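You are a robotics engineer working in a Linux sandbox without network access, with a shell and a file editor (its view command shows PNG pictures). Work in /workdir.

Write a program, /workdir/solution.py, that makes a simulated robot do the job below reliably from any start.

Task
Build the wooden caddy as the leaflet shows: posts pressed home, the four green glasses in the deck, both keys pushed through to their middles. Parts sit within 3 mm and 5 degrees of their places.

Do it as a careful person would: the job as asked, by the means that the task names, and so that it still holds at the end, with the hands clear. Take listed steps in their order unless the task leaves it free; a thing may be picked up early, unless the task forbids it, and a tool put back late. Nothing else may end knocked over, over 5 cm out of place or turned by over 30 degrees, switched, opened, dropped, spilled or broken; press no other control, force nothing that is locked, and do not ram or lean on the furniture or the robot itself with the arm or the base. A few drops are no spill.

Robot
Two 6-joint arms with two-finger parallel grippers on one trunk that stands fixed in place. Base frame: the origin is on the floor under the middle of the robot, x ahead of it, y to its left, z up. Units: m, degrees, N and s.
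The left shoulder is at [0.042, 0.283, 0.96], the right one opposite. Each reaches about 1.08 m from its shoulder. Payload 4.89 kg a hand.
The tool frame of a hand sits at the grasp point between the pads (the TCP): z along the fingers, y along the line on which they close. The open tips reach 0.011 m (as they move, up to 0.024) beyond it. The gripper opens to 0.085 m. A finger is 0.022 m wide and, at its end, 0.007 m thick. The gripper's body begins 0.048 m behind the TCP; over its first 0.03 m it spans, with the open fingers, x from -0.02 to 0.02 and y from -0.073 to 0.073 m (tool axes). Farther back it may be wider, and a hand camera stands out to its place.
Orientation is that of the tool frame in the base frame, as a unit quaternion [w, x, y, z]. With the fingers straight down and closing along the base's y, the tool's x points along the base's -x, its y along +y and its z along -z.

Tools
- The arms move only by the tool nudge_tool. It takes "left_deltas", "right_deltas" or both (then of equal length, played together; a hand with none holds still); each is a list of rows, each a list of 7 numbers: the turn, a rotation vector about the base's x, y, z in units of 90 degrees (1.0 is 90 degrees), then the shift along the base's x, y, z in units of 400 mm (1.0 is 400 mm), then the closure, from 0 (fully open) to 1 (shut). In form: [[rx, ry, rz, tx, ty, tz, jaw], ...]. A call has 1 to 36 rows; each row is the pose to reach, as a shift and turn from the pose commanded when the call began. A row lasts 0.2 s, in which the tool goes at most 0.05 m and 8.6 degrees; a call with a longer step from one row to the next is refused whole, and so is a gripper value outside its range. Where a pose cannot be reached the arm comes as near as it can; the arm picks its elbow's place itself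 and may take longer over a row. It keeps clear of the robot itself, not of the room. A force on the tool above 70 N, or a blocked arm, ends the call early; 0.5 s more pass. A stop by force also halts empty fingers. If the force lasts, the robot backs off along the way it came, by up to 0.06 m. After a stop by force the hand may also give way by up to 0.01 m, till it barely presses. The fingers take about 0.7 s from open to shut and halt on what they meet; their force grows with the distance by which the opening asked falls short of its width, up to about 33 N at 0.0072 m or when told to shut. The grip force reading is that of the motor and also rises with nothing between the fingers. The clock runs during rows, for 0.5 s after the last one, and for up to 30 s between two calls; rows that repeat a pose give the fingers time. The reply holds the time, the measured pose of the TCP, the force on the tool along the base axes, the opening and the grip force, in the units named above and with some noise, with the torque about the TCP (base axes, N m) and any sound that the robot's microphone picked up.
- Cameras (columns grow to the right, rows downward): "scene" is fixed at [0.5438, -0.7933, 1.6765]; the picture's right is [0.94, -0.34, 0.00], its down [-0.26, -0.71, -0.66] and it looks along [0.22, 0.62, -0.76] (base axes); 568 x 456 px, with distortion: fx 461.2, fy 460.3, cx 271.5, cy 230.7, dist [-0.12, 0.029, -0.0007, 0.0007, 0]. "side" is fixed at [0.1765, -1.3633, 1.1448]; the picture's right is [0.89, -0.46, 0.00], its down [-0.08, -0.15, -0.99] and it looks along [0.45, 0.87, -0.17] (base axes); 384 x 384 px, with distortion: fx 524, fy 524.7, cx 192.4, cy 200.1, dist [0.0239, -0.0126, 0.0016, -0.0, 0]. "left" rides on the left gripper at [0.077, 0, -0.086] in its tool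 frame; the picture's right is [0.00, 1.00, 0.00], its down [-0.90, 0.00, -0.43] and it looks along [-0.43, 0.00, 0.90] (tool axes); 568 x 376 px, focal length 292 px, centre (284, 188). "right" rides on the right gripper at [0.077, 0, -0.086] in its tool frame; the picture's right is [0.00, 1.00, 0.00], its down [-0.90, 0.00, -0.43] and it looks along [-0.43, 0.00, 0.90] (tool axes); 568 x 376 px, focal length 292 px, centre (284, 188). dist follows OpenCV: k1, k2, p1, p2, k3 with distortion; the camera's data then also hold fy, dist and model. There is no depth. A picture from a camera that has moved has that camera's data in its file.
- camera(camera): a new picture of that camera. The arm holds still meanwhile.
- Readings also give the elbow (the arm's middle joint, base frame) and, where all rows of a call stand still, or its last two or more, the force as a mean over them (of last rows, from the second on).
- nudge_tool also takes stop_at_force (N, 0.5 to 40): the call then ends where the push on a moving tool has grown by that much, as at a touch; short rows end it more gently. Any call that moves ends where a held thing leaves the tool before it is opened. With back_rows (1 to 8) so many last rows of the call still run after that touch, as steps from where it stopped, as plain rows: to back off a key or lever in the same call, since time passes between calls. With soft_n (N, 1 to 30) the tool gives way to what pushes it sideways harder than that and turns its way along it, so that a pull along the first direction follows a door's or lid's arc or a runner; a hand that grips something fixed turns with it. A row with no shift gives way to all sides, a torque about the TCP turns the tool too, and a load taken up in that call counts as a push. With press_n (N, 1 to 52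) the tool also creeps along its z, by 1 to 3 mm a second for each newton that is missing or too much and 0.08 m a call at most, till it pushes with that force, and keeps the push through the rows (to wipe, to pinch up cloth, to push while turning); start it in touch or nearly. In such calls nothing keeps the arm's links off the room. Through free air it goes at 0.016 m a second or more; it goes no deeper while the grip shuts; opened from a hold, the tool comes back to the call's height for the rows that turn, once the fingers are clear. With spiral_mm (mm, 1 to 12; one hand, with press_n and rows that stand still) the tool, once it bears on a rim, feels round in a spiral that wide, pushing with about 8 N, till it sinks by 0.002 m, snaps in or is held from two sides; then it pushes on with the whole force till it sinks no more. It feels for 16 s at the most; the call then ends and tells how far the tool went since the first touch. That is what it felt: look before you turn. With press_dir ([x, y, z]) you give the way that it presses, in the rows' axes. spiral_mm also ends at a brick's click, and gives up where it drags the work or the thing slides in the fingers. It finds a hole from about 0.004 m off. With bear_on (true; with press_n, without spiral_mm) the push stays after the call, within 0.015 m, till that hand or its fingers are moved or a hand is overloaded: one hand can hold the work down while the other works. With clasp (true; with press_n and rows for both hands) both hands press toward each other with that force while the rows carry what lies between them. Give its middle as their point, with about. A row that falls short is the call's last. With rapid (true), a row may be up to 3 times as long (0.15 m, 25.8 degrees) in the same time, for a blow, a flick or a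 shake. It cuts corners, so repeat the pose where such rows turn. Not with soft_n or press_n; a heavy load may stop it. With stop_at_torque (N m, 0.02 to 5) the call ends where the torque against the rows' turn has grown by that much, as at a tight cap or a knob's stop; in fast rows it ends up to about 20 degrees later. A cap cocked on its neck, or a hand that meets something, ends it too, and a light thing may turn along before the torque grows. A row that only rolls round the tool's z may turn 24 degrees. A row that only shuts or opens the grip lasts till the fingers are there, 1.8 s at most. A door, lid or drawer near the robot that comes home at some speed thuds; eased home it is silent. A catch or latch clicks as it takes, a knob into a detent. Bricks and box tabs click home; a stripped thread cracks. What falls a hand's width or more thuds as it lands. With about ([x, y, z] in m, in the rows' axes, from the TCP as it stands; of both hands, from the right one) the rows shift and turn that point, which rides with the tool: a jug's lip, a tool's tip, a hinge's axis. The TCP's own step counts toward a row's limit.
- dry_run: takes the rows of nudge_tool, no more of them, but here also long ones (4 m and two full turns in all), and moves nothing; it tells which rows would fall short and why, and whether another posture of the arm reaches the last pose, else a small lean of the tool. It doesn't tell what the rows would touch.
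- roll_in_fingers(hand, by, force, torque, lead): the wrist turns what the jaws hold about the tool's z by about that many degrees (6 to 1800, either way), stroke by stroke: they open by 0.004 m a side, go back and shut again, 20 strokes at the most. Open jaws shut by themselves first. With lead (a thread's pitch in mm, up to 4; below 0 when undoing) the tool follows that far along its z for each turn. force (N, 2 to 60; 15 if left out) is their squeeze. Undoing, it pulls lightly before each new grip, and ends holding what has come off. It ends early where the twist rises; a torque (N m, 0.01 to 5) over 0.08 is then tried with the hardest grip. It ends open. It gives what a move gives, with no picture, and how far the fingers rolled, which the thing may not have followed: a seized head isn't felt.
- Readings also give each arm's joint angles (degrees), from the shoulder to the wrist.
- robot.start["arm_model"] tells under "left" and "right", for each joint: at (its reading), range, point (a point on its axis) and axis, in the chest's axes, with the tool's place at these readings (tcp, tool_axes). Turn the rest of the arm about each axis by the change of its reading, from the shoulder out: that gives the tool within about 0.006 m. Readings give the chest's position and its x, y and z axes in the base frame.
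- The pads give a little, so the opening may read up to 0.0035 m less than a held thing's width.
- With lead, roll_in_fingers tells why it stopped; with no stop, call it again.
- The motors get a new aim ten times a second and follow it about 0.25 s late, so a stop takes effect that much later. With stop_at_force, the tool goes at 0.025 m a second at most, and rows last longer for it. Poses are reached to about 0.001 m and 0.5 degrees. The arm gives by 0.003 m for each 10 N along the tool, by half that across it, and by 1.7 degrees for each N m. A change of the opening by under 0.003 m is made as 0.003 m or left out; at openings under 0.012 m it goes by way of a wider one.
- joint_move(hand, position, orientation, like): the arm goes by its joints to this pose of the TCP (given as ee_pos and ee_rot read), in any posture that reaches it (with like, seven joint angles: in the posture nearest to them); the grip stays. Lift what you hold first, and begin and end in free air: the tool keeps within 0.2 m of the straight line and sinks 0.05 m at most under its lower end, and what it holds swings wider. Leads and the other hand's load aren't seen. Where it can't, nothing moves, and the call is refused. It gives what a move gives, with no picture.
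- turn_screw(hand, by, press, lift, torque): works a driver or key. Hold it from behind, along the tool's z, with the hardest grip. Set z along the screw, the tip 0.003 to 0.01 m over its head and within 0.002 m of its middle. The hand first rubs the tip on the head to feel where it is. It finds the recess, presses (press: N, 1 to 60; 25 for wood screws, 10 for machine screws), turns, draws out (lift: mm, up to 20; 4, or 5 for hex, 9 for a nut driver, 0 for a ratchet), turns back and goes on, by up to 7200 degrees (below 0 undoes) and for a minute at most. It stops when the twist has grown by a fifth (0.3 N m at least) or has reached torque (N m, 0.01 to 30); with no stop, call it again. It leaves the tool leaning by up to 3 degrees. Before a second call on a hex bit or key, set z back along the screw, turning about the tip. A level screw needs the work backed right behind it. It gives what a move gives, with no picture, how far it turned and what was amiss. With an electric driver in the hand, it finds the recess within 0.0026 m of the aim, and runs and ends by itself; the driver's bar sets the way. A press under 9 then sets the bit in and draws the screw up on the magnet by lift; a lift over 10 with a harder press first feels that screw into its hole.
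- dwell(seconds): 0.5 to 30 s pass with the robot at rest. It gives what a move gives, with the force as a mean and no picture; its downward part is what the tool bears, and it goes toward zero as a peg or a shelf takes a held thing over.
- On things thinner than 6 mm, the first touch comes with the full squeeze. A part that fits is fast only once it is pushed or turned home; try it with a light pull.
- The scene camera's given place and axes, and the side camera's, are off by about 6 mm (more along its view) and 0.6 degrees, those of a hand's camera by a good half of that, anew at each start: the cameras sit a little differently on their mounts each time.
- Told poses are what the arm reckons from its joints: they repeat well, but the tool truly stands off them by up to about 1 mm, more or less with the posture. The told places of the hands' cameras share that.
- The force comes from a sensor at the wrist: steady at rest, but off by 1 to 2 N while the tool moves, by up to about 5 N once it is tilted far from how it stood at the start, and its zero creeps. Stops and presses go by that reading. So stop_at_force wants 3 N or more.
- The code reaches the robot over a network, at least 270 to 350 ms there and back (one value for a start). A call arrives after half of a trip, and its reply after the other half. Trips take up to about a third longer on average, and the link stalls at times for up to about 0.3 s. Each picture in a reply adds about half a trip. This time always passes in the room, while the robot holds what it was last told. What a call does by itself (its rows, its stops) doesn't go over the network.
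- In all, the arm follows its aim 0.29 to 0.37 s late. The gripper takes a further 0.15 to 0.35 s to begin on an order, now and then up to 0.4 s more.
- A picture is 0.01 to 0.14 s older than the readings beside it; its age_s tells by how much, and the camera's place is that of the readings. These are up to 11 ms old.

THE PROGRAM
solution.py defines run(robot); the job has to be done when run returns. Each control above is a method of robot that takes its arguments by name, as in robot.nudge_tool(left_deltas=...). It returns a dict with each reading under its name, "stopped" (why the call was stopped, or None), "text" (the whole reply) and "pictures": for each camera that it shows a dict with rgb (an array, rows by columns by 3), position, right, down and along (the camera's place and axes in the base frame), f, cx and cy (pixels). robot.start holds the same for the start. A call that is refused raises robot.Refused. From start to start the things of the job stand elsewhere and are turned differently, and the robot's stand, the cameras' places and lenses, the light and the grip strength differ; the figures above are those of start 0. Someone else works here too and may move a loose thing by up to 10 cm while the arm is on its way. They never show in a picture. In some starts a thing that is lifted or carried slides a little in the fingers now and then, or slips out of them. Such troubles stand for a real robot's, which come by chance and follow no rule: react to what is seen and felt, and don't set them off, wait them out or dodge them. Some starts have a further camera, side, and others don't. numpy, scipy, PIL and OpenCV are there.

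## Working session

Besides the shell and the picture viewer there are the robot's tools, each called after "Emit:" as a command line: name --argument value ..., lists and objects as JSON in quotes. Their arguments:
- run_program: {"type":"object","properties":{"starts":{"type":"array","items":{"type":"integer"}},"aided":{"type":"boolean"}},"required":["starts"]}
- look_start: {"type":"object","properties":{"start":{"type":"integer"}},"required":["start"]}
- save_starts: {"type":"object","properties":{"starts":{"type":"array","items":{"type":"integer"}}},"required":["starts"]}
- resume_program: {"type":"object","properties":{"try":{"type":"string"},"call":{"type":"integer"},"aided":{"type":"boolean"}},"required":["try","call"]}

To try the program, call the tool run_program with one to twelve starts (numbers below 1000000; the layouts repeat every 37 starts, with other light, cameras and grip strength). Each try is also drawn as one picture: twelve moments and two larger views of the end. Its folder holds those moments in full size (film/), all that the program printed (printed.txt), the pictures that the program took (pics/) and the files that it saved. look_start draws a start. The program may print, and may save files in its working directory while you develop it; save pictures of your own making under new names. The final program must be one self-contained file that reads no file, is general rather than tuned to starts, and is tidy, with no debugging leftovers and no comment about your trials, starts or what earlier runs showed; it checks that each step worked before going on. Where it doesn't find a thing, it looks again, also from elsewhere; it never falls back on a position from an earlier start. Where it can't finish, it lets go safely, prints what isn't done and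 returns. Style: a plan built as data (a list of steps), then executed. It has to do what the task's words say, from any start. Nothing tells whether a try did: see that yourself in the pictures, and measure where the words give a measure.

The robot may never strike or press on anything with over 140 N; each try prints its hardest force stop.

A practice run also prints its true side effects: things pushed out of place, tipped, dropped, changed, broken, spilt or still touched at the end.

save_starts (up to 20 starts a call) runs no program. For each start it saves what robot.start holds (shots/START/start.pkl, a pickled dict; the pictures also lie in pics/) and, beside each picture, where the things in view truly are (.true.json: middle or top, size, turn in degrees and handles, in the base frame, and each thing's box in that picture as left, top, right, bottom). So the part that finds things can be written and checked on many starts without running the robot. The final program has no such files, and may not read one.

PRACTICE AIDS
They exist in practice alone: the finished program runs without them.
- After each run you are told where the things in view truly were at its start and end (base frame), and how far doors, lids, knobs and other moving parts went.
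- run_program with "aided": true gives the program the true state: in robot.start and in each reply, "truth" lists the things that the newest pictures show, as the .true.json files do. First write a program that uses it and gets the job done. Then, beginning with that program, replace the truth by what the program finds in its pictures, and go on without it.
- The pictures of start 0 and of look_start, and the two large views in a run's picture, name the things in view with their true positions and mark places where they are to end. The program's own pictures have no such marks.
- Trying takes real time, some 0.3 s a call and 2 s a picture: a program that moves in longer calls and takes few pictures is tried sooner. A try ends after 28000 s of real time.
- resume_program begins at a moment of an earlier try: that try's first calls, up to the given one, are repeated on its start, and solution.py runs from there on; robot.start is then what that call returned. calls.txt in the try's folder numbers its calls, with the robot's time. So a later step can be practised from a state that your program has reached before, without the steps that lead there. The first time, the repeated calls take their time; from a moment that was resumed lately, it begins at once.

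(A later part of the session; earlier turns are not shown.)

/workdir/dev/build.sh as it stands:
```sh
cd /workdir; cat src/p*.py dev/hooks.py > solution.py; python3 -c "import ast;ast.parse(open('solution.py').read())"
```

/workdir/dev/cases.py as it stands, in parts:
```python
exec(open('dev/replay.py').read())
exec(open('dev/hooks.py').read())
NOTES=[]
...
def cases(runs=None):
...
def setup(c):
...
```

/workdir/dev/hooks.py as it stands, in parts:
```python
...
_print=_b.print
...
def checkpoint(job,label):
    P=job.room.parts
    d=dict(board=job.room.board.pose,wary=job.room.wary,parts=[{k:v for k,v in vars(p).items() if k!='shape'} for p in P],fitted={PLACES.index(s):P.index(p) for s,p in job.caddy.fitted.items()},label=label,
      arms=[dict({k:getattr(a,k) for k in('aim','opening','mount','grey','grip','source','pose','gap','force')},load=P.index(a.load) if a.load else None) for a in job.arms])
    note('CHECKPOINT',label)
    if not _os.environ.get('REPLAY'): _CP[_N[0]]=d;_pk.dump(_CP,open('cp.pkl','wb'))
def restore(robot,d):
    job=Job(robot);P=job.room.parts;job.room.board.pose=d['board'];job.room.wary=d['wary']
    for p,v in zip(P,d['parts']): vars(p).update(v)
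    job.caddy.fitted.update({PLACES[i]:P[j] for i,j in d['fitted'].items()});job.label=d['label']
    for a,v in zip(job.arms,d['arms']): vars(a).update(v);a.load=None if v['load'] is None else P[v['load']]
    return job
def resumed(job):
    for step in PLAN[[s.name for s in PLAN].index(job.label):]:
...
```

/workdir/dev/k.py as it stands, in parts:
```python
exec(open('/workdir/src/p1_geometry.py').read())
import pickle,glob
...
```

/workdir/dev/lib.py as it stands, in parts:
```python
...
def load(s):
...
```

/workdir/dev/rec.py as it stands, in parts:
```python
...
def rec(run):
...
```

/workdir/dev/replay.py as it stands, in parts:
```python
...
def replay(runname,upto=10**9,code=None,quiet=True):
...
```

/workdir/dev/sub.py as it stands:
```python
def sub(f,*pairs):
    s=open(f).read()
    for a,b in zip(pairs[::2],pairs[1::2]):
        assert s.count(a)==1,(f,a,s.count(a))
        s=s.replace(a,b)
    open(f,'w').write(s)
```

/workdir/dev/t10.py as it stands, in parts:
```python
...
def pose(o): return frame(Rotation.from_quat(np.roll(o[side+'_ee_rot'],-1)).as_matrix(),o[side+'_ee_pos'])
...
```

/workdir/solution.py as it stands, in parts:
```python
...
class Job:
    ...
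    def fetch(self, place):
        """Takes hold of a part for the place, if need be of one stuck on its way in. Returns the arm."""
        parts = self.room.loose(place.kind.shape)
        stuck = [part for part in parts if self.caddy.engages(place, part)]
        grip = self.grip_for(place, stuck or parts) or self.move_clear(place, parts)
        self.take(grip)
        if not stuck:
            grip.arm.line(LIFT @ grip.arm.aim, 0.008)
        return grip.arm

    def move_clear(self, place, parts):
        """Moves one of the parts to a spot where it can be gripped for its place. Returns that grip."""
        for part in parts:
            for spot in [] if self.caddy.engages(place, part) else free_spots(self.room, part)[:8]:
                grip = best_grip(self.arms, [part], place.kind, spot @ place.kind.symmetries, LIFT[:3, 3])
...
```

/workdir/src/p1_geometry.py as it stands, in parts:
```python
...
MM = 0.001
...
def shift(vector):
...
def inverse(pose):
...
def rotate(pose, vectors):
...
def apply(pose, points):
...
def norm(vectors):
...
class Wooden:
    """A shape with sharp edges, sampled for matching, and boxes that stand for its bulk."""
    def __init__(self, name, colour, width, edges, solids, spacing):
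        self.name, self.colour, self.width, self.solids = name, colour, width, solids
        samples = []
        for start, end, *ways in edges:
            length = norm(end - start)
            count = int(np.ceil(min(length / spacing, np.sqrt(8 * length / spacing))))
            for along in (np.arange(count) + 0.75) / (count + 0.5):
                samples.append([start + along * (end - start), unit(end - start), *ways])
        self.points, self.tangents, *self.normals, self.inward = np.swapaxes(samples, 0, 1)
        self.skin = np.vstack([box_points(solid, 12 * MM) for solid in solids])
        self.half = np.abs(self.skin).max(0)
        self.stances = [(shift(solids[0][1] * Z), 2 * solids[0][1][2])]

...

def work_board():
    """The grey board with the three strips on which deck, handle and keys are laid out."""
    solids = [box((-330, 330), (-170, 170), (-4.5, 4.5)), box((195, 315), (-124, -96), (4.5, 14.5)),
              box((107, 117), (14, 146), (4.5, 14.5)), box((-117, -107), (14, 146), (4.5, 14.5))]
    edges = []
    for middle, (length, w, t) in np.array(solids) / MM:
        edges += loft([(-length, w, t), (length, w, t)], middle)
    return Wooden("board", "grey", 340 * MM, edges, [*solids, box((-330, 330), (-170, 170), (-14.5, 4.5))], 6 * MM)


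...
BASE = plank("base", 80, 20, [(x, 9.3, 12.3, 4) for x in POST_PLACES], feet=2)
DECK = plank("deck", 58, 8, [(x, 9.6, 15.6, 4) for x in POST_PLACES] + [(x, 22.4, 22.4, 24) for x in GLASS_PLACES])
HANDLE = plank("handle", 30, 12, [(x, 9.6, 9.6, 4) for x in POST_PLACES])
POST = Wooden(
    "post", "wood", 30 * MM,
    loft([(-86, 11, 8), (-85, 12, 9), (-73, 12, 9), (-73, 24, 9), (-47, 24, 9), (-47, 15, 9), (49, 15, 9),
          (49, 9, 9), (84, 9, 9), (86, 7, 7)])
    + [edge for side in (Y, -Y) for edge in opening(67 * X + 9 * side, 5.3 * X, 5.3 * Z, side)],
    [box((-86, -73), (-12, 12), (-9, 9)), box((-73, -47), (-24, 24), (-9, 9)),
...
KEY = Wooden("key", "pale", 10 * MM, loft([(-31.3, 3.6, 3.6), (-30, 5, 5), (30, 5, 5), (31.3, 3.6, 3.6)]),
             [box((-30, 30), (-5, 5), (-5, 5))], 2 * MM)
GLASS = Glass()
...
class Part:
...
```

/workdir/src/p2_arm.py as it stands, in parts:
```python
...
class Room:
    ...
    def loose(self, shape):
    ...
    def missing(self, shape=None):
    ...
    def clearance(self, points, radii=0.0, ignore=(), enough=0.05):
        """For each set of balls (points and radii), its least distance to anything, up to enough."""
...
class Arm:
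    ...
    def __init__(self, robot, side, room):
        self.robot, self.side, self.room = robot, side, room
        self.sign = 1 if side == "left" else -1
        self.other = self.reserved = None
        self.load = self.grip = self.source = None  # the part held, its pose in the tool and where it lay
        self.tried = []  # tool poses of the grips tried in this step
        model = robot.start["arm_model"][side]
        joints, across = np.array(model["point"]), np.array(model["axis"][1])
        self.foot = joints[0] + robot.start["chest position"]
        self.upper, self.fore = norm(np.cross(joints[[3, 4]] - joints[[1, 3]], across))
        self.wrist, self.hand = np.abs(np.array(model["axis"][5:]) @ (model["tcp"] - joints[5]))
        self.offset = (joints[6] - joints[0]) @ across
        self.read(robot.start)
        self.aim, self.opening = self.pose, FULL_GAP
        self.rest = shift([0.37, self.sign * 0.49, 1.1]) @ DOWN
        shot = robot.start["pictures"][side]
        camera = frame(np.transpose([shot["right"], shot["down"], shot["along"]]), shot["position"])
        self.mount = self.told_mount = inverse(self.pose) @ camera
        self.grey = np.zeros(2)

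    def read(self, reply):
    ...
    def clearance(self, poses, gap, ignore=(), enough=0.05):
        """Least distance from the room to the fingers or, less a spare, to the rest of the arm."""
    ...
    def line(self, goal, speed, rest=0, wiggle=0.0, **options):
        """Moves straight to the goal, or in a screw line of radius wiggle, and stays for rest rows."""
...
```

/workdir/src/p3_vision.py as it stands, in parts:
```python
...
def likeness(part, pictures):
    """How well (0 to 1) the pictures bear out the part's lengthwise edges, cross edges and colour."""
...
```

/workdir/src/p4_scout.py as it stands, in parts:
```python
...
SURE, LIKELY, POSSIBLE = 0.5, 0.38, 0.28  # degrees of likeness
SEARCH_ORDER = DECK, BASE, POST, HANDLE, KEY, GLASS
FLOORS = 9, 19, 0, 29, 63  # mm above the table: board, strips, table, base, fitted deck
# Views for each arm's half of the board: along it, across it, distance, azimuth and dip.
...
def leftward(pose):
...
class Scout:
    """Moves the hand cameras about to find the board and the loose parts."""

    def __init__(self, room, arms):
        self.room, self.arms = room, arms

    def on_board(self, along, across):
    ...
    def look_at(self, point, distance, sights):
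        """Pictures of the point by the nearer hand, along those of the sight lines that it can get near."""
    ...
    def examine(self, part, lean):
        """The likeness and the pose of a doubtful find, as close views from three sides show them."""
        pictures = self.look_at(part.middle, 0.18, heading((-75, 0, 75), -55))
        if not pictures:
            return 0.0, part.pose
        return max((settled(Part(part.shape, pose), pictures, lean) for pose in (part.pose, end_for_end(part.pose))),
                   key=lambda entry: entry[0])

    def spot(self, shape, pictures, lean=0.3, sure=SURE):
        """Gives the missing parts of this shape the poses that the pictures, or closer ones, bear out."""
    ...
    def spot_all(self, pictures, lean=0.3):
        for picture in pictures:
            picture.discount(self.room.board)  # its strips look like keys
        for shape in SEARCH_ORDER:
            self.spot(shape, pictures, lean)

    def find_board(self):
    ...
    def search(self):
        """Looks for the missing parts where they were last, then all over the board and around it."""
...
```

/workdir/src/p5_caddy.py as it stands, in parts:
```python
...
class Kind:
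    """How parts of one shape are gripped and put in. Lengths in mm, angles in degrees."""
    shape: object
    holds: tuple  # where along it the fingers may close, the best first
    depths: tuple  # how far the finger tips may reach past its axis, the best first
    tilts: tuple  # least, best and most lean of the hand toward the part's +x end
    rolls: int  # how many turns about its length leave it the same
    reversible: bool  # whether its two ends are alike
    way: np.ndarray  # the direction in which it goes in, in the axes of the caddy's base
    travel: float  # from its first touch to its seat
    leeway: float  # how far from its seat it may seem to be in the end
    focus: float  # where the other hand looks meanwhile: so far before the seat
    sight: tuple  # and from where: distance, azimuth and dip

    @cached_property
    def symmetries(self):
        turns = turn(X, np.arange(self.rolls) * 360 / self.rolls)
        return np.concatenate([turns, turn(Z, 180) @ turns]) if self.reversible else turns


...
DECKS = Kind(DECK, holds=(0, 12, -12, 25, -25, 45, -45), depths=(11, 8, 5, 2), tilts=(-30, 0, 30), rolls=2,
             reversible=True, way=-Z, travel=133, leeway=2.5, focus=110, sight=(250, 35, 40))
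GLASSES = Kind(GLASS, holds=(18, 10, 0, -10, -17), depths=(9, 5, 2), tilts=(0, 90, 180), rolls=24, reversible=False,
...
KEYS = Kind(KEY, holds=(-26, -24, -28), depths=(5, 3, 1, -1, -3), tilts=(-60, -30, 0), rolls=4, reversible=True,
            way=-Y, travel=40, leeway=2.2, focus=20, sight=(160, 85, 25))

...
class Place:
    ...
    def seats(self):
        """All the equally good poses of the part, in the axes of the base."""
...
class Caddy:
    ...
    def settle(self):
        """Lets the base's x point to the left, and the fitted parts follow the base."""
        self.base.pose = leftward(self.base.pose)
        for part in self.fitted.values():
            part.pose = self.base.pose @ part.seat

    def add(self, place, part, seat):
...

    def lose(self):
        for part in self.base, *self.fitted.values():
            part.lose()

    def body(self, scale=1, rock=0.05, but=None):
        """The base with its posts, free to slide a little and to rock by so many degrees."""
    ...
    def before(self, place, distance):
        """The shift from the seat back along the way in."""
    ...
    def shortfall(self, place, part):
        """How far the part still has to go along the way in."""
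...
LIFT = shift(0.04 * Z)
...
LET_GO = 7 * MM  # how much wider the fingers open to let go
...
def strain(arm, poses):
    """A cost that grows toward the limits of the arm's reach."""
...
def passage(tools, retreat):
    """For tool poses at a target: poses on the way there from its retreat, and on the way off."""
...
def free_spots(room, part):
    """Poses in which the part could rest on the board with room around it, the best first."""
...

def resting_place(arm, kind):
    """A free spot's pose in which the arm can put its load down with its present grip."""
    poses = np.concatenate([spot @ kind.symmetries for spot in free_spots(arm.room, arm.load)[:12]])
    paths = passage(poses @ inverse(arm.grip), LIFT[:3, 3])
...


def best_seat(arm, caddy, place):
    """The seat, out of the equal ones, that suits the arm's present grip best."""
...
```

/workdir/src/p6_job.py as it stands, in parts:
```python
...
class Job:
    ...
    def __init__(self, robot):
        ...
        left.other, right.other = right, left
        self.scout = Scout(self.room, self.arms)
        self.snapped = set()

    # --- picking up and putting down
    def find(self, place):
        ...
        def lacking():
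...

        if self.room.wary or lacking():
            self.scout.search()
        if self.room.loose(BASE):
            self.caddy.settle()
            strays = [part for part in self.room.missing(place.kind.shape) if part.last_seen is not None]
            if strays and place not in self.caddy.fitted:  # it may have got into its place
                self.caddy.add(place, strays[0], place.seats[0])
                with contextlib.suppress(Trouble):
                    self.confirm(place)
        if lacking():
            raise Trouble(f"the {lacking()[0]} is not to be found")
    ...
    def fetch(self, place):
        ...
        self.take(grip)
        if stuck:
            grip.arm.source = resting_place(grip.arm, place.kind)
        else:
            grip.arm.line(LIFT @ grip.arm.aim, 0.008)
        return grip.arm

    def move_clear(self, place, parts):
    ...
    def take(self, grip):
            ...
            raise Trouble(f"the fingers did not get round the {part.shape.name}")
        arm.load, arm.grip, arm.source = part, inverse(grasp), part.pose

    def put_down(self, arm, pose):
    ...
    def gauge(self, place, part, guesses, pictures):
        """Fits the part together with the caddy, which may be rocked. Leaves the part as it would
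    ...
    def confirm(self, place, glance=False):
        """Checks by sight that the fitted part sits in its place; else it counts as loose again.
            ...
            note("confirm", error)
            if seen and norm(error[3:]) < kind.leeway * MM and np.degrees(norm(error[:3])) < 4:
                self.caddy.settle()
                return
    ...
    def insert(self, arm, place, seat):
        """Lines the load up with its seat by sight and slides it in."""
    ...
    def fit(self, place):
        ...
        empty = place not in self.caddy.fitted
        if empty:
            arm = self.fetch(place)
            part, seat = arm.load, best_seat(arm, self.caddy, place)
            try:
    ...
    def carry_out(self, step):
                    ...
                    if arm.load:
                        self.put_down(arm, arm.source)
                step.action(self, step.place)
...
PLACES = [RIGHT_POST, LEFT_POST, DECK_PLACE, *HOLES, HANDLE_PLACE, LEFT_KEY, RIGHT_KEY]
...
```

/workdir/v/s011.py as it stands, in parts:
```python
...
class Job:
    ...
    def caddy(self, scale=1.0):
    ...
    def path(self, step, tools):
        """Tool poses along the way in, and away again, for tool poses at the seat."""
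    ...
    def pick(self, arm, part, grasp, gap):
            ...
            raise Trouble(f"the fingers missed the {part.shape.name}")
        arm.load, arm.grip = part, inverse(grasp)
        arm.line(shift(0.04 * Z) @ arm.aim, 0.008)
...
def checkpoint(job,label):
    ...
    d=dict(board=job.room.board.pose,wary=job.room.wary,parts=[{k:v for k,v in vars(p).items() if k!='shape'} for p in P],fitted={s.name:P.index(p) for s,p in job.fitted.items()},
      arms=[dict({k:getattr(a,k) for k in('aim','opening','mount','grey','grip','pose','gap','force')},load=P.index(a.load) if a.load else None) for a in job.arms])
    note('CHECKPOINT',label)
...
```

```bash
cd /workdir; python3 - <<'EOF'
import sys;sys.path.insert(0,'dev')
from sub import sub
s=open('src/p5_caddy.py').read()
a,b=s.index('def resting_place'),s.index('def best_seat')
s=s[:a]+'''def resting_place(arm, kind, source):
    """A pose in which the arm can put its load down: where it came from, or on a free spot."""
    poses = np.array([source, *free_spots(arm.room, arm.load)[:12]])[:, None] @ kind.symmetries
    paths = passage(poses @ inverse(arm.grip), LIFT[:3, 3])
    free = arm.clearance(paths, kind.shape.width + LET_GO, enough=MM).min(-1)
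    costs = strain(arm, paths).mean(-1) - np.maximum(free / MM, -8) + paths[..., 0, 2, 2]
    costs[1:] += 2
    return poses.reshape(-1, 4, 4)[costs.argmin()]


'''+s[b:]
open('src/p5_caddy.py','w').write(s)
sub('src/p2_arm.py','''        self.load = self.grip = self.source = None  # the part held, its pose in the tool and where it lay
''','''        self.load = self.grip = None  # the part held, and its pose in the tool's axes
''')
sub('src/p6_job.py','''        self.snapped = set()
''','''        self.snapped = set()  # the places whose posts were heard to snap home
        self.source = None  # the kind of part that was last lifted off the table, and its pose there
''','''        if stuck:
            grip.arm.source = resting_place(grip.arm, place.kind)
        else:
            grip.arm.line(LIFT @ grip.arm.aim, 0.008)
        return grip.arm
''','''        if not stuck:
            self.lift(grip.arm, place.kind)
        return grip.arm

    def lift(self, arm, kind):
        self.source = kind, arm.load.pose
        arm.line(LIFT @ arm.aim, 0.008)
''','''                        grip.arm.line(LIFT @ grip.arm.aim, 0.008)
''','''                        self.lift(grip.arm, place.kind)
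''','''arm.load, arm.grip, arm.source = part, inverse(grasp), part.pose''','''arm.load, arm.grip = part, inverse(grasp)''',
'self.put_down(arm, arm.source)','self.put_down(arm, resting_place(arm, *self.source))',
'''        if empty:
''','''        if empty:
            self.snapped.discard(place)
''')
sub('dev/hooks.py',"'grip','source','pose'","'grip','pose'","label=label,","label=label,source=job.source and (next(i for i,p in enumerate(PLACES) if p.kind is job.source[0]),job.source[1]),",
"job.label=d['label']","job.label=d['label'];job.source=d.get('source') and (PLACES[d['source'][0]].kind,d['source'][1])")
EOF
cat > dev/t18.py <<'EOF'
# gauge on empty seats; base likeness in confirm pictures, also with the caddy displaced
exec(open('dev/cases.py').read())
R={}
last=None
for c in cases(sys.argv[1:]):
    job,arm,part,pics=setup(c);cd=job.caddy
    if c['kind']=='gauge' and len(c['guesses'])>1:
        place=PLACES[c['place']];v=job.gauge(place,part,c['guesses'],pics);R.setdefault('seat '+c['shape'],[]).append(v)
        R.setdefault('err '+c['shape'],[]).append(norm(part.middle-(cd.base.pose@part.seat)[:3,3])*1000)
        R.setdefault('base '+c['shape'],[]).append(likeness(cd.base,pics))
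        cd.base.pose=shift([0,.02,0])@cd.base.pose;cd.settle();R.setdefault('moved base',[]).append(likeness(cd.base,pics))
        # the next empty place of the same kind
        for q in PLACES:
            if q.kind is place.kind and q not in cd.fitted:
                g=Part(q.kind.shape);job.room.parts.append(g);cd.add(q,g,q.seats[0])
                R.setdefault('empty '+c['shape'],[]).append(job.gauge(q,g,[cd.before(q,d*MM)@g.pose for d in np.linspace(0,q.kind.travel,5)],pics));break
for k,v in sorted(R.items()): _print(k,len(v),np.percentile(v,[0,10,50,90,100]))
EOF
python3 dev/t18.py & python3 dev/t6.py 8 22 15 13 29; wait
```

```text
8 [0.75 0.030] l24/45 l24/45 l24/0 r24/10 r24/5 r-1/31 r24/0 r24/61 l24/0 l24/29 l24/29 2089 58s
base deck 9 [0.61 0.61 0.73 0.78 0.81]
base glass 36 [0.45 0.56 0.63 0.71 0.77]
base handle 9 [0.66 0.67 0.78 0.84 0.87]
base key 29 [0.5  0.61 0.73 0.81 0.88]
base post 18 [0.61 0.63 0.71 0.82 0.84]
empty glass 27 [0.03 0.05 0.08 0.1  0.19]
empty key 10 [0.   0.   0.   0.01 0.08]
empty post 9 [0.   0.   0.08 0.12 0.16]
err deck 9 [0.63 0.67 0.8  1.04 1.16]
err glass 36 [0.3  0.43 1.   1.98 2.45]
err handle 9 [0.23 0.39 0.71 0.93 0.95]
err key 29 [0.62 0.76 1.04 1.63 1.95]
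err post 18 [1.12 1.13 1.43 1.94 2.42]
moved base 101 [0.11 0.15 0.32 0.51 0.61]
seat deck 9 [0.63 0.63 0.65 0.72 0.73]
seat glass 36 [0.43 0.51 0.6  0.67 0.7 ]
seat handle 9 [0.56 0.59 0.65 0.7  0.72]
seat key 29 [0.25 0.53 0.61 0.65 0.7 ]
seat post 18 [0.56 0.59 0.63 0.68 0.71]
22 [0.80 -0.020] l24/39 l24/39 r24/0 r24/9 r24/5 r2/71 r24/66 r24/9 l24/29 l24/29 2046 18s
15 [0.70 0.080] l24/45 l24/45 l24/0 r24/5 r24/4 r24/71 r-1/26 r24/5 l24/0 l24/24 l24/29 2113 36s
13 [0.70 0.030] l24/45 l24/39 l24/0 r24/5 r24/0 r24/71 r24/71 l24/0 l24/24 l24/29 2031 22s
29 [0.85 0.030] l24/34 l24/34 l24/9 r24/24 r24/14 r24/66 r24/56 l24/15 l24/29 l24/29 2121 13s
```

```bash
cd /workdir; python3 - <<'EOF'
import sys;sys.path.insert(0,'dev')
from sub import sub
sub('src/p6_job.py','''            if seen and norm(error[3:]) < kind.leeway * MM and np.degrees(norm(error[:3])) < 4:
''','''            true = norm(error[3:]) < 3 * MM and np.degrees(norm(error[:3])) < 4
            if seen and true and abs(self.caddy.shortfall(place, part)) < kind.leeway * MM:
''')
sub('src/p5_caddy.py','how far from its seat it may seem to be in the end','how far short of its seat it may seem to be in the end','leeway=2.2','leeway=2')
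EOF
cat dev/resume.py; : > dev/empty.py; sh dev/build.sh; python3 dev/resume.py 014_start65 343 dev/empty.py
```

```text
# usage: resume.py RUN CALL script.py [orig run]  -> builds solution.py that restores the state and calls resumed(job)
import sys,pickle,base64,os
run,n,script=sys.argv[1],int(sys.argv[2]),sys.argv[3]
os.system('sh /workdir/dev/build.sh')
st=pickle.load(open(f'/workdir/runs/{(sys.argv[4:] or [run])[0]}/rec.pkl','rb'))
for p in st['pictures'].values(): p.pop('rgb')
d=pickle.load(open(f'/workdir/runs/{run}/cp.pkl','rb'))[n]
open('/workdir/solution.py','a').write('\n_STATE=%r\n'%base64.b64encode(pickle.dumps((st,d,n)))+open(script).read())
Traceback (most recent call last):
  File "/workdir/dev/resume.py", line 7, in <module>
    d=pickle.load(open(f'/workdir/runs/{run}/cp.pkl','rb'))[n]
      ~~~~~~~~~~~~~~~~~~~~~~~~~~~~~~~~~~~~~~~~~~~~~~~~~~~~~^^^
KeyError: 343
```

Emit:
resume_program --try "014_start65" --call 343

```text
start 65: the program ran to its end; ended at 916 s after 0 calls; force stops 0; side effects: none; picture: runs/015_start65/film.png
truly, at the start (base frame, m): pale key middle [0.74, 0.315, 0.784], turned -90.0 degrees; pale key middle [0.74, 0.255, 0.784], turned -90.0 degrees; caddy deck middle [0.585, 0.03, 0.783], turned -90.0 degrees; caddy handle middle [0.505, 0.03, 0.785], turned -90.0 degrees; green shot glass middle [0.532, -0.224, 0.801], turned -177.0 degrees; green shot glass middle [0.432, -0.359, 0.781], turned 171.0 degrees; green shot glass middle [0.783, -0.257, 0.801], turned 87.0 degrees; green shot glass middle [0.668, -0.363, 0.781], turned -8.0 degrees; caddy post middle [0.568, 0.325, 0.778], turned -2.0 degrees; caddy post middle [0.568, 0.247, 0.778], turned -2.0 degrees; kitchen scale tare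 button middle [0.744, 0.445, 0.779], slid to -0.0 (shut 0.0, open 0.002); kitchen scale middle [0.83, 0.5, 0.769], turned -90.0 degrees; table carton top flap middle [0.855, 0.21, 0.828], turned to -0.0 degrees (shut 0.0, open 100.0); table carton front wall middle [0.829, 0.21, 0.795], turned to -0.0 degrees (shut 0.0, open 90.0); caddy base middle [0.7, 0.03, 0.779], turned -90.0 degrees; caddy leaflet middle [0.935, -0.359, 0.893], turned -92.0 degrees
truly, at the end (base frame, m): pale key middle [0.688, 0.188, 0.928], turned -90.0 degrees; pale key middle [0.7, -0.084, 0.928], turned -88.0 degrees; caddy deck middle [0.696, 0.052, 0.819], turned -89.0 degrees; caddy handle middle [0.697, 0.052, 0.917], turned -89.0 degrees; green shot glass middle [0.694, 0.138, 0.821], turned -145.0 degrees; green shot glass middle [0.696, 0.023, 0.821], turned -77.0 degrees; green shot glass middle [0.695, 0.08, 0.821], turned 121.0 degrees; green shot glass middle [0.698, -0.036, 0.821], turned -33.0 degrees; caddy post middle [0.699, -0.084, 0.862], turned -88.0 degrees; caddy post middle [0.693, 0.188, 0.862], turned 91.0 degrees; caddy base middle [0.696, 0.052, 0.779], turned -89.0 degrees; long grey work board middle [0.63, 0.03, 0.769], turned -90.0 degrees; table carton top flap middle [0.855, 0.21, 0.828], turned to -0.0 degrees (shut 0.0, open 100.0); table carton front wall middle [0.829, 0.21, 0.795], turned to -0.0 degrees (shut 0.0, open 90.0); table carton slotted tuck middle [0.882, 0.21, 0.818], turned to 0.0 degrees (shut 0.0, open 80.0); shot glass middle [0.91, 0.184, 0.794], turned 0.0 degrees
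truly, parts that move: kitchen scale tare button slides from 0 (shut) to 2 (open) mm: -0 at the start, -0 to -0 on the way, -0 at the end; table carton top flap turns from 0 (shut) to 100 (open) degrees: -0 at the start, -0 to -0 on the way, -0 at the end; table carton front wall turns from 0 (shut) to 90 (open) degrees: -0 at the start, -0 to -0 on the way, -0 at the end; table carton slotted tuck turns from 0 (shut) to 80 (open) degrees: 0 at the start, 0 to 0 on the way, 0 at the end
Traceback (most recent call last):
  File "solution.py", line 1856, in run
    else: _run(_Rec(robot))
          ~~~~^^^^^^^^^^^^^
  File "solution.py", line 1789, in run
    job = Job(robot)
  File "solution.py", line 1433, in __init__
    self.arms = left, right = Arm(robot, "left", self.room), Arm(robot, "right", self.room)
                              ~~~^^^^^^^^^^^^^^^^^^^^^^^^^^
  File "solution.py", line 407, in __init__
    shot = robot.start["pictures"][side]
           ~~~~~~~~~~~~~~~~~~~~~~~^^^^^^
KeyError: 'left'
```

```bash
cd /workdir; python3 dev/resume.py 014_start65 346 dev/empty.py && tail -c 100 solution.py
```

```text
AAaC9oMksAhZRoNIeUUpQoSwFLA4WUaiIBAACJQxgAAAAAAADgPzMzMzMzM/O/mpmZmZmZuT+UdJRiauwBAABOdWV1TVoBh5Qu'
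```

Emit:
resume_program --try "014_start65" --call 346

```text
start 65: the program ran to its end; ended at 1807 s after 321 calls; force stops 0; side effects: none; picture: runs/016_start65/film.png
truly, at the start (base frame, m): pale key middle [0.74, 0.315, 0.784], turned -90.0 degrees; pale key middle [0.74, 0.255, 0.784], turned -90.0 degrees; caddy deck middle [0.585, 0.03, 0.783], turned -90.0 degrees; caddy handle middle [0.505, 0.03, 0.785], turned -90.0 degrees; green shot glass middle [0.532, -0.224, 0.801], turned -177.0 degrees; green shot glass middle [0.432, -0.359, 0.781], turned 171.0 degrees; green shot glass middle [0.783, -0.257, 0.801], turned 87.0 degrees; green shot glass middle [0.668, -0.363, 0.781], turned -8.0 degrees; caddy post middle [0.568, 0.325, 0.778], turned -2.0 degrees; caddy post middle [0.568, 0.247, 0.778], turned -2.0 degrees; kitchen scale tare button middle [0.744, 0.445, 0.779], slid to -0.0 (shut 0.0, open 0.002); kitchen scale middle [0.83, 0.5, 0.769], turned -90.0 degrees; table carton top flap middle [0.855, 0.21, 0.828], turned to -0.0 degrees (shut 0.0, open 100.0); table carton front wall middle [0.829, 0.21, 0.795], turned to -0.0 degrees (shut 0.0, open 90.0); caddy base middle [0.7, 0.03, 0.779], turned -90.0 degrees; caddy leaflet middle [0.935, -0.359, 0.893], turned -92.0 degrees
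truly, at the end (base frame, m): pale key middle [0.688, 0.188, 0.928], turned -90.0 degrees; pale key middle [0.7, -0.084, 0.928], turned -88.0 degrees; caddy deck middle [0.696, 0.052, 0.819], turned -89.0 degrees; caddy handle middle [0.697, 0.052, 0.917], turned -89.0 degrees; green shot glass middle [0.694, 0.138, 0.821], turned -145.0 degrees; green shot glass middle [0.696, 0.023, 0.821], turned -77.0 degrees; green shot glass middle [0.695, 0.08, 0.821], turned 121.0 degrees; green shot glass middle [0.698, -0.036, 0.821], turned -33.0 degrees; caddy post middle [0.699, -0.084, 0.862], turned -88.0 degrees; caddy post middle [0.693, 0.188, 0.862], turned 91.0 degrees
truly, parts that move: kitchen scale tare button slides from 0 (shut) to 2 (open) mm: -0 at the start, -0 to -0 on the way, -0 at the end; table carton top flap turns from 0 (shut) to 100 (open) degrees: -0 at the start, -0 to -0 on the way, -0 at the end; table carton front wall turns from 0 (shut) to 90 (open) degrees: -0 at the start, -0 to -0 on the way, -0 at the end; table carton slotted tuck turns from 0 (shut) to 80 (open) degrees: 0 at the start, 0 to 0 on the way, 0 at the end
check the left key again: the base is not to be found
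check the left key again: the base is not to be found
check the left key again: the base is not to be found
check the left key again: the base is not to be found
check the left key again: the base is not to be found
check the left key again: the base is not to be found
check the left key again: the base is not to be found
check the left key again: the base is not to be found
```

```bash
cd /workdir; cut -c1-150 runs/016_start65/notes.txt | head -70
```

```text
#346 CHECKPOINT check the left key again
#346 search 1 [key]
#351 search 7 [key]
#366 search 7 [key]
#386 gauge [0.064 0.039 0.037 0.055 0.037] caddy <-0.011 -1.06 0.24|2.73 -0.085 -2.64>
#386 confirm <0.57 0.16 0.71|7.07 0.61 6.16>
#386 PRINT check the left key again: the base is not to be found
#386 CHECKPOINT check the left key again
#386 search 2 [base key]
#395 plausible key 0.28 0.30 p[773.7 -484.1 768.1] x[-0.90 -0.43 0.005] z[0.014 -0.017 1.00]
#396 examined key 0.00 p[773.7 -484.1 768.1] x[-0.90 -0.43 0.005] z[0.014 -0.017 1.00]
#396 search 7 [base key]
#411 search 7 [base key]
#427 PRINT check the left key again: the base is not to be found
#427 CHECKPOINT check the left key again
#427 search 2 [base key]
#436 plausible base 0.28 0.28 p[696.0 52.7 779.4] x[0.025 -1.00 0.00] z[-0.018 0.00 1.00]
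#436 examined base 0.00 p[696.0 52.7 779.4] x[0.025 -1.00 0.00] z[-0.018 0.00 1.00]
#436 search 7 [base key]
#451 search 7 [base key]
#467 PRINT check the left key again: the base is not to be found
#467 CHECKPOINT check the left key again
#467 search 2 [base key]
#476 search 7 [base key]
#491 search 7 [base key]
#507 PRINT check the left key again: the base is not to be found
#507 CHECKPOINT check the left key again
#507 search 2 [base key]
#516 search 7 [base key]
#531 search 7 [base key]
#547 PRINT check the left key again: the base is not to be found
#547 CHECKPOINT check the left key again
#547 search 2 [base key]
#556 plausible base 0.28 0.29 p[695.9 52.6 779.2] x[0.024 -1.00 0.00] z[-0.011 0.00 1.00]
#556 examined base 0.00 p[695.9 52.6 779.2] x[0.024 -1.00 0.00] z[-0.011 0.00 1.00]
#556 search 7 [base key]
#571 search 7 [base key]
#587 PRINT check the left key again: the base is not to be found
#587 CHECKPOINT check the left key again
#587 search 2 [base key]
#596 search 7 [base key]
#611 search 7 [base key]
#627 plausible base 0.28 0.28 p[765.7 -465.1 773.9] x[0.00 1.00 0.00] z[-0.017 -0.00 1.00]
#627 examined base 0.00 p[765.7 -465.1 773.9] x[0.00 1.00 0.00] z[-0.017 -0.00 1.00]
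#627 PRINT check the left key again: the base is not to be found
#627 CHECKPOINT check the left key again
#627 search 2 [base key]
#636 plausible base 0.28 0.28 p[696.0 52.6 779.1] x[0.024 -1.00 0.00] z[-0.012 0.00 1.00]
#636 examined base 0.00 p[696.0 52.6 779.1] x[0.024 -1.00 0.00] z[-0.012 0.00 1.00]
#636 search 7 [base key]
#651 search 7 [base key]
#667 PRINT check the left key again: the base is not to be found
#667 END real 867 cpu 148
```

```bash
cd /workdir; python3 - <<'EOF'
import sys;sys.path.insert(0,'dev')
from sub import sub
sub('src/p1_geometry.py','''        self.name, self.colour, self.width, self.solids = name, colour, width, solids
''','''        self.name, self.colour, self.width, self.edges, self.solids = name, colour, width, edges, solids
''','''def work_board():
''','''def assembly(name, members):
    """One shape made of several wooden ones, each given with its pose, square to the first."""
    edges = [(apply(pose, start), apply(pose, end), *rotate(pose, np.array(ways)))
             for shape, pose in members for start, end, *ways in shape.edges]
    solids = [np.array([apply(pose, middle), np.abs(rotate(pose, half))])
              for shape, pose in members for middle, half in shape.solids]
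    return Wooden(name, "wood", members[0][0].width, edges, solids, 5 * MM)


def work_board():
''')
sub('src/p5_caddy.py','''        self.base.pose = leftward(self.base.pose)
''','''        self.base.shape, self.base.pose = BASE, leftward(self.base.pose)
''','''    def lose(self):
        for part''','''    def lose(self):
        """From now on, the base is sought together with the wood that stands on it."""
        wood = [(part.shape, part.seat) for part in self.fitted.values() if part.shape.colour == "wood"]
        self.base.shape = assembly("caddy", [(BASE, np.eye(4)), *wood])
        for part''')
sub('src/p4_scout.py','''SEARCH_ORDER = DECK, BASE, POST, HANDLE, KEY, GLASS
''','','''    def __init__(self, room, arms):
        self.room, self.arms = room, arms
''','''    def __init__(self, room, caddy, arms):
        self.room, self.caddy, self.arms = room, caddy, arms
''','''        for shape in SEARCH_ORDER:
            self.spot(shape, pictures, lean)
''','''        self.spot(self.caddy.base.shape, pictures, lean)
        if self.caddy.base.pose is not None:
            self.caddy.settle()
            for shape in DECK, POST, HANDLE, KEY, GLASS:
                self.spot(shape, pictures, lean)
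''','self.look_at(part.middle, 0.18, heading','self.look_at(part.middle, 0.16 + part.shape.half[2], heading')
sub('src/p6_job.py','Scout(self.room, self.arms)','Scout(self.room, self.caddy, self.arms)',
'''        if self.room.wary or lacking():
            self.scout.search()
        if self.room.loose(BASE):
            self.caddy.settle()
            strays = [part for part in self.room.missing(place.kind.shape) if part.last_seen is not None]
            if strays and place not in self.caddy.fitted:  # it may have got into its place
                self.caddy.add(place, strays[0], place.seats[0])
                with contextlib.suppress(Trouble):
                    self.confirm(place)
''','''        if self.room.wary or lacking():
            self.scout.search()
        strays = [part for part in self.room.missing(place.kind.shape) if part.last_seen is not None]
        if strays and self.room.loose(BASE) and place not in self.caddy.fitted:  # it may have got into its place
            self.caddy.add(place, strays[0], place.seats[0])
            with contextlib.suppress(Trouble):
                self.confirm(place)
''')
EOF
cat > dev/t19.py <<'EOF'
# replays a resumed run from one of its checkpoints through the present code: RUN FIRSTCALL CHECKPOINT UPTO
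exec(open('dev/replay.py').read());exec(open('dev/hooks.py').read())
r,first,n,upto=sys.argv[1],*map(int,sys.argv[2:5])
_,L=rec(r);start=rec(sys.argv[5] if len(sys.argv)>5 else r)[0];d=pickle.load(open(f'runs/{r}/cp.pkl','rb'))[n];_N[0]=n
class Done(BaseException): pass
class R:
    Refused=KeyError
    def __getattr__(s,name):
        def call(**k):
            _N[0]+=1
            if _N[0]>upto or L[_N[0]-first][0]!=name: _print('stop',_N[0]);raise Done
            return L[_N[0]-first][2]
        return call
R.start=start
try: resumed(restore(R(),d))
except Done: pass
EOF
python3 dev/t19.py 016_start65 346 386 400 014_start65 | cut -c1-150
```

```text
#386 CHECKPOINT check the left key again
#386 search 2 [base key]
#395 search 7 [base key]
stop 398
```

```bash
cd /workdir; python3 - <<'EOF'
import sys;sys.path.insert(0,'dev')
from sub import sub
sub('dev/hooks.py','''    return job
''','''    if P[0].pose is None: P[0].shape=assembly('caddy',[(BASE,np.eye(4))]+[(p.shape,p.seat) for p in job.caddy.fitted.values() if p.shape.colour=='wood'])
    return job
''')
EOF
python3 dev/t19.py 016_start65 346 386 396 014_start65 | cut -c1-150;python3 dev/t19.py 016_start65 346 427 437 014_start65 | cut -c1-150
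```

```text
#386 CHECKPOINT check the left key again
#386 search 2 [caddy key]
#395 plausible caddy 0.50 0.67 p[695.9 52.8 779.3] x[0.025 -1.00 -0.00] z[0.00 -0.00 1.00]
#395 search 7 [key]
stop 397
#427 CHECKPOINT check the left key again
#427 search 2 [caddy key]
#436 plausible caddy 0.50 0.67 p[696.2 52.6 779.3] x[0.026 -1.00 -0.00] z[0.00 -0.00 1.00]
#436 search 7 [key]
stop 438
```

```bash
cd /workdir; python3 dev/resume.py 014_start65 346 dev/empty.py; rm -rf runs/015_start65
```

```text
(no output)
```

Emit:
resume_program --try "014_start65" --call 346

```text
start 65: the program ran to its end; ended at 1213 s after 103 calls; force stops 0; side effects: none; picture: runs/017_start65/film.png
truly, at the start (base frame, m): pale key middle [0.74, 0.315, 0.784], turned -90.0 degrees; pale key middle [0.74, 0.255, 0.784], turned -90.0 degrees; caddy deck middle [0.585, 0.03, 0.783], turned -90.0 degrees; caddy handle middle [0.505, 0.03, 0.785], turned -90.0 degrees; green shot glass middle [0.532, -0.224, 0.801], turned -177.0 degrees; green shot glass middle [0.432, -0.359, 0.781], turned 171.0 degrees; green shot glass middle [0.783, -0.257, 0.801], turned 87.0 degrees; green shot glass middle [0.668, -0.363, 0.781], turned -8.0 degrees; caddy post middle [0.568, 0.325, 0.778], turned -2.0 degrees; caddy post middle [0.568, 0.247, 0.778], turned -2.0 degrees; kitchen scale tare button middle [0.744, 0.445, 0.779], slid to -0.0 (shut 0.0, open 0.002); kitchen scale middle [0.83, 0.5, 0.769], turned -90.0 degrees; table carton top flap middle [0.855, 0.21, 0.828], turned to -0.0 degrees (shut 0.0, open 100.0); table carton front wall middle [0.829, 0.21, 0.795], turned to -0.0 degrees (shut 0.0, open 90.0); caddy base middle [0.7, 0.03, 0.779], turned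 -90.0 degrees; caddy leaflet middle [0.935, -0.359, 0.893], turned -92.0 degrees
truly, at the end (base frame, m): pale key middle [0.692, 0.188, 0.928], turned -90.0 degrees; pale key middle [0.7, -0.084, 0.928], turned -88.0 degrees; caddy deck middle [0.696, 0.052, 0.819], turned -89.0 degrees; caddy handle middle [0.697, 0.052, 0.917], turned -89.0 degrees; green shot glass middle [0.694, 0.138, 0.821], turned -145.0 degrees; green shot glass middle [0.696, 0.023, 0.821], turned -77.0 degrees; green shot glass middle [0.695, 0.08, 0.821], turned 121.0 degrees; green shot glass middle [0.698, -0.036, 0.821], turned -33.0 degrees; caddy post middle [0.699, -0.084, 0.862], turned -88.0 degrees; caddy post middle [0.693, 0.188, 0.862], turned 91.0 degrees
truly, parts that move: kitchen scale tare button slides from 0 (shut) to 2 (open) mm: -0 at the start, -0 to -0 on the way, -0 at the end; table carton top flap turns from 0 (shut) to 100 (open) degrees: -0 at the start, -0 to -0 on the way, -0 at the end; table carton front wall turns from 0 (shut) to 90 (open) degrees: -0 at the start, -0 to -0 on the way, -0 at the end; table carton slotted tuck turns from 0 (shut) to 80 (open) degrees: 0 at the start, 0 to 0 on the way, 0 at the end
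check the left key again: the base is not to be found
```

```bash
cd /workdir; cut -c1-150 $(ls -d runs/* | tail -1)/notes.txt | head -40
```

```text
#346 CHECKPOINT check the left key again
#346 search 1 [key]
#351 search 7 [key]
#366 search 7 [key]
#386 gauge [0.055 0.066 0.058 0.078 0.034] caddy <0.007 -1.12 -0.31|1.36 0.11 0.16>
#386 confirm <-0.66 2.75 -0.28|-19.5 0.067 6.45>
#386 PRINT check the left key again: the base is not to be found
#386 CHECKPOINT check the left key again
#386 search 2 [caddy key]
#395 plausible caddy 0.50 0.66 p[695.8 52.7 779.4] x[-0.025 1.00 0.00] z[0.00 -0.00 1.00]
#395 search 7 [key]
#410 search 7 [key]
#430 gauge [0.55 0.52 0.51 0.10 0.085] caddy <-0.024 -0.090 -0.025|0.48 -0.24 -0.85>
#430 confirm <-0.009 0.048 -1.21|-5.25 -0.33 -0.94>
#430 grip 0.76
#433 pick left key 0.54 <-0.005 0.017 0.14|0.79 0.15 0.11> p[654.1 187.9 946.7] x[-0.91 -0.005 -0.42] z[0.42 0.00 -0.91] 0.034
#437 gap 0.010 None
#442 gauge [0.51] caddy <-0.012 -0.059 -0.11|0.074 -0.16 -0.41>
#442 thread 1.51 0.43 [-0.10 0.80 1.90]
#447 gauge [0.56 0.52 0.53 0.13 0.13] caddy <-0.011 -0.081 -0.11|0.092 0.00 -0.43>
#447 confirm <0.32 1.07 -0.32|-0.96 0.27 -0.34>
#447 CHECKPOINT take the hands away
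#449 END real 276 cpu 23
```

```bash
cd /workdir; sh dev/build.sh; rm -rf runs/016_start65 runs/017_start65
```

```text
(no output)
```

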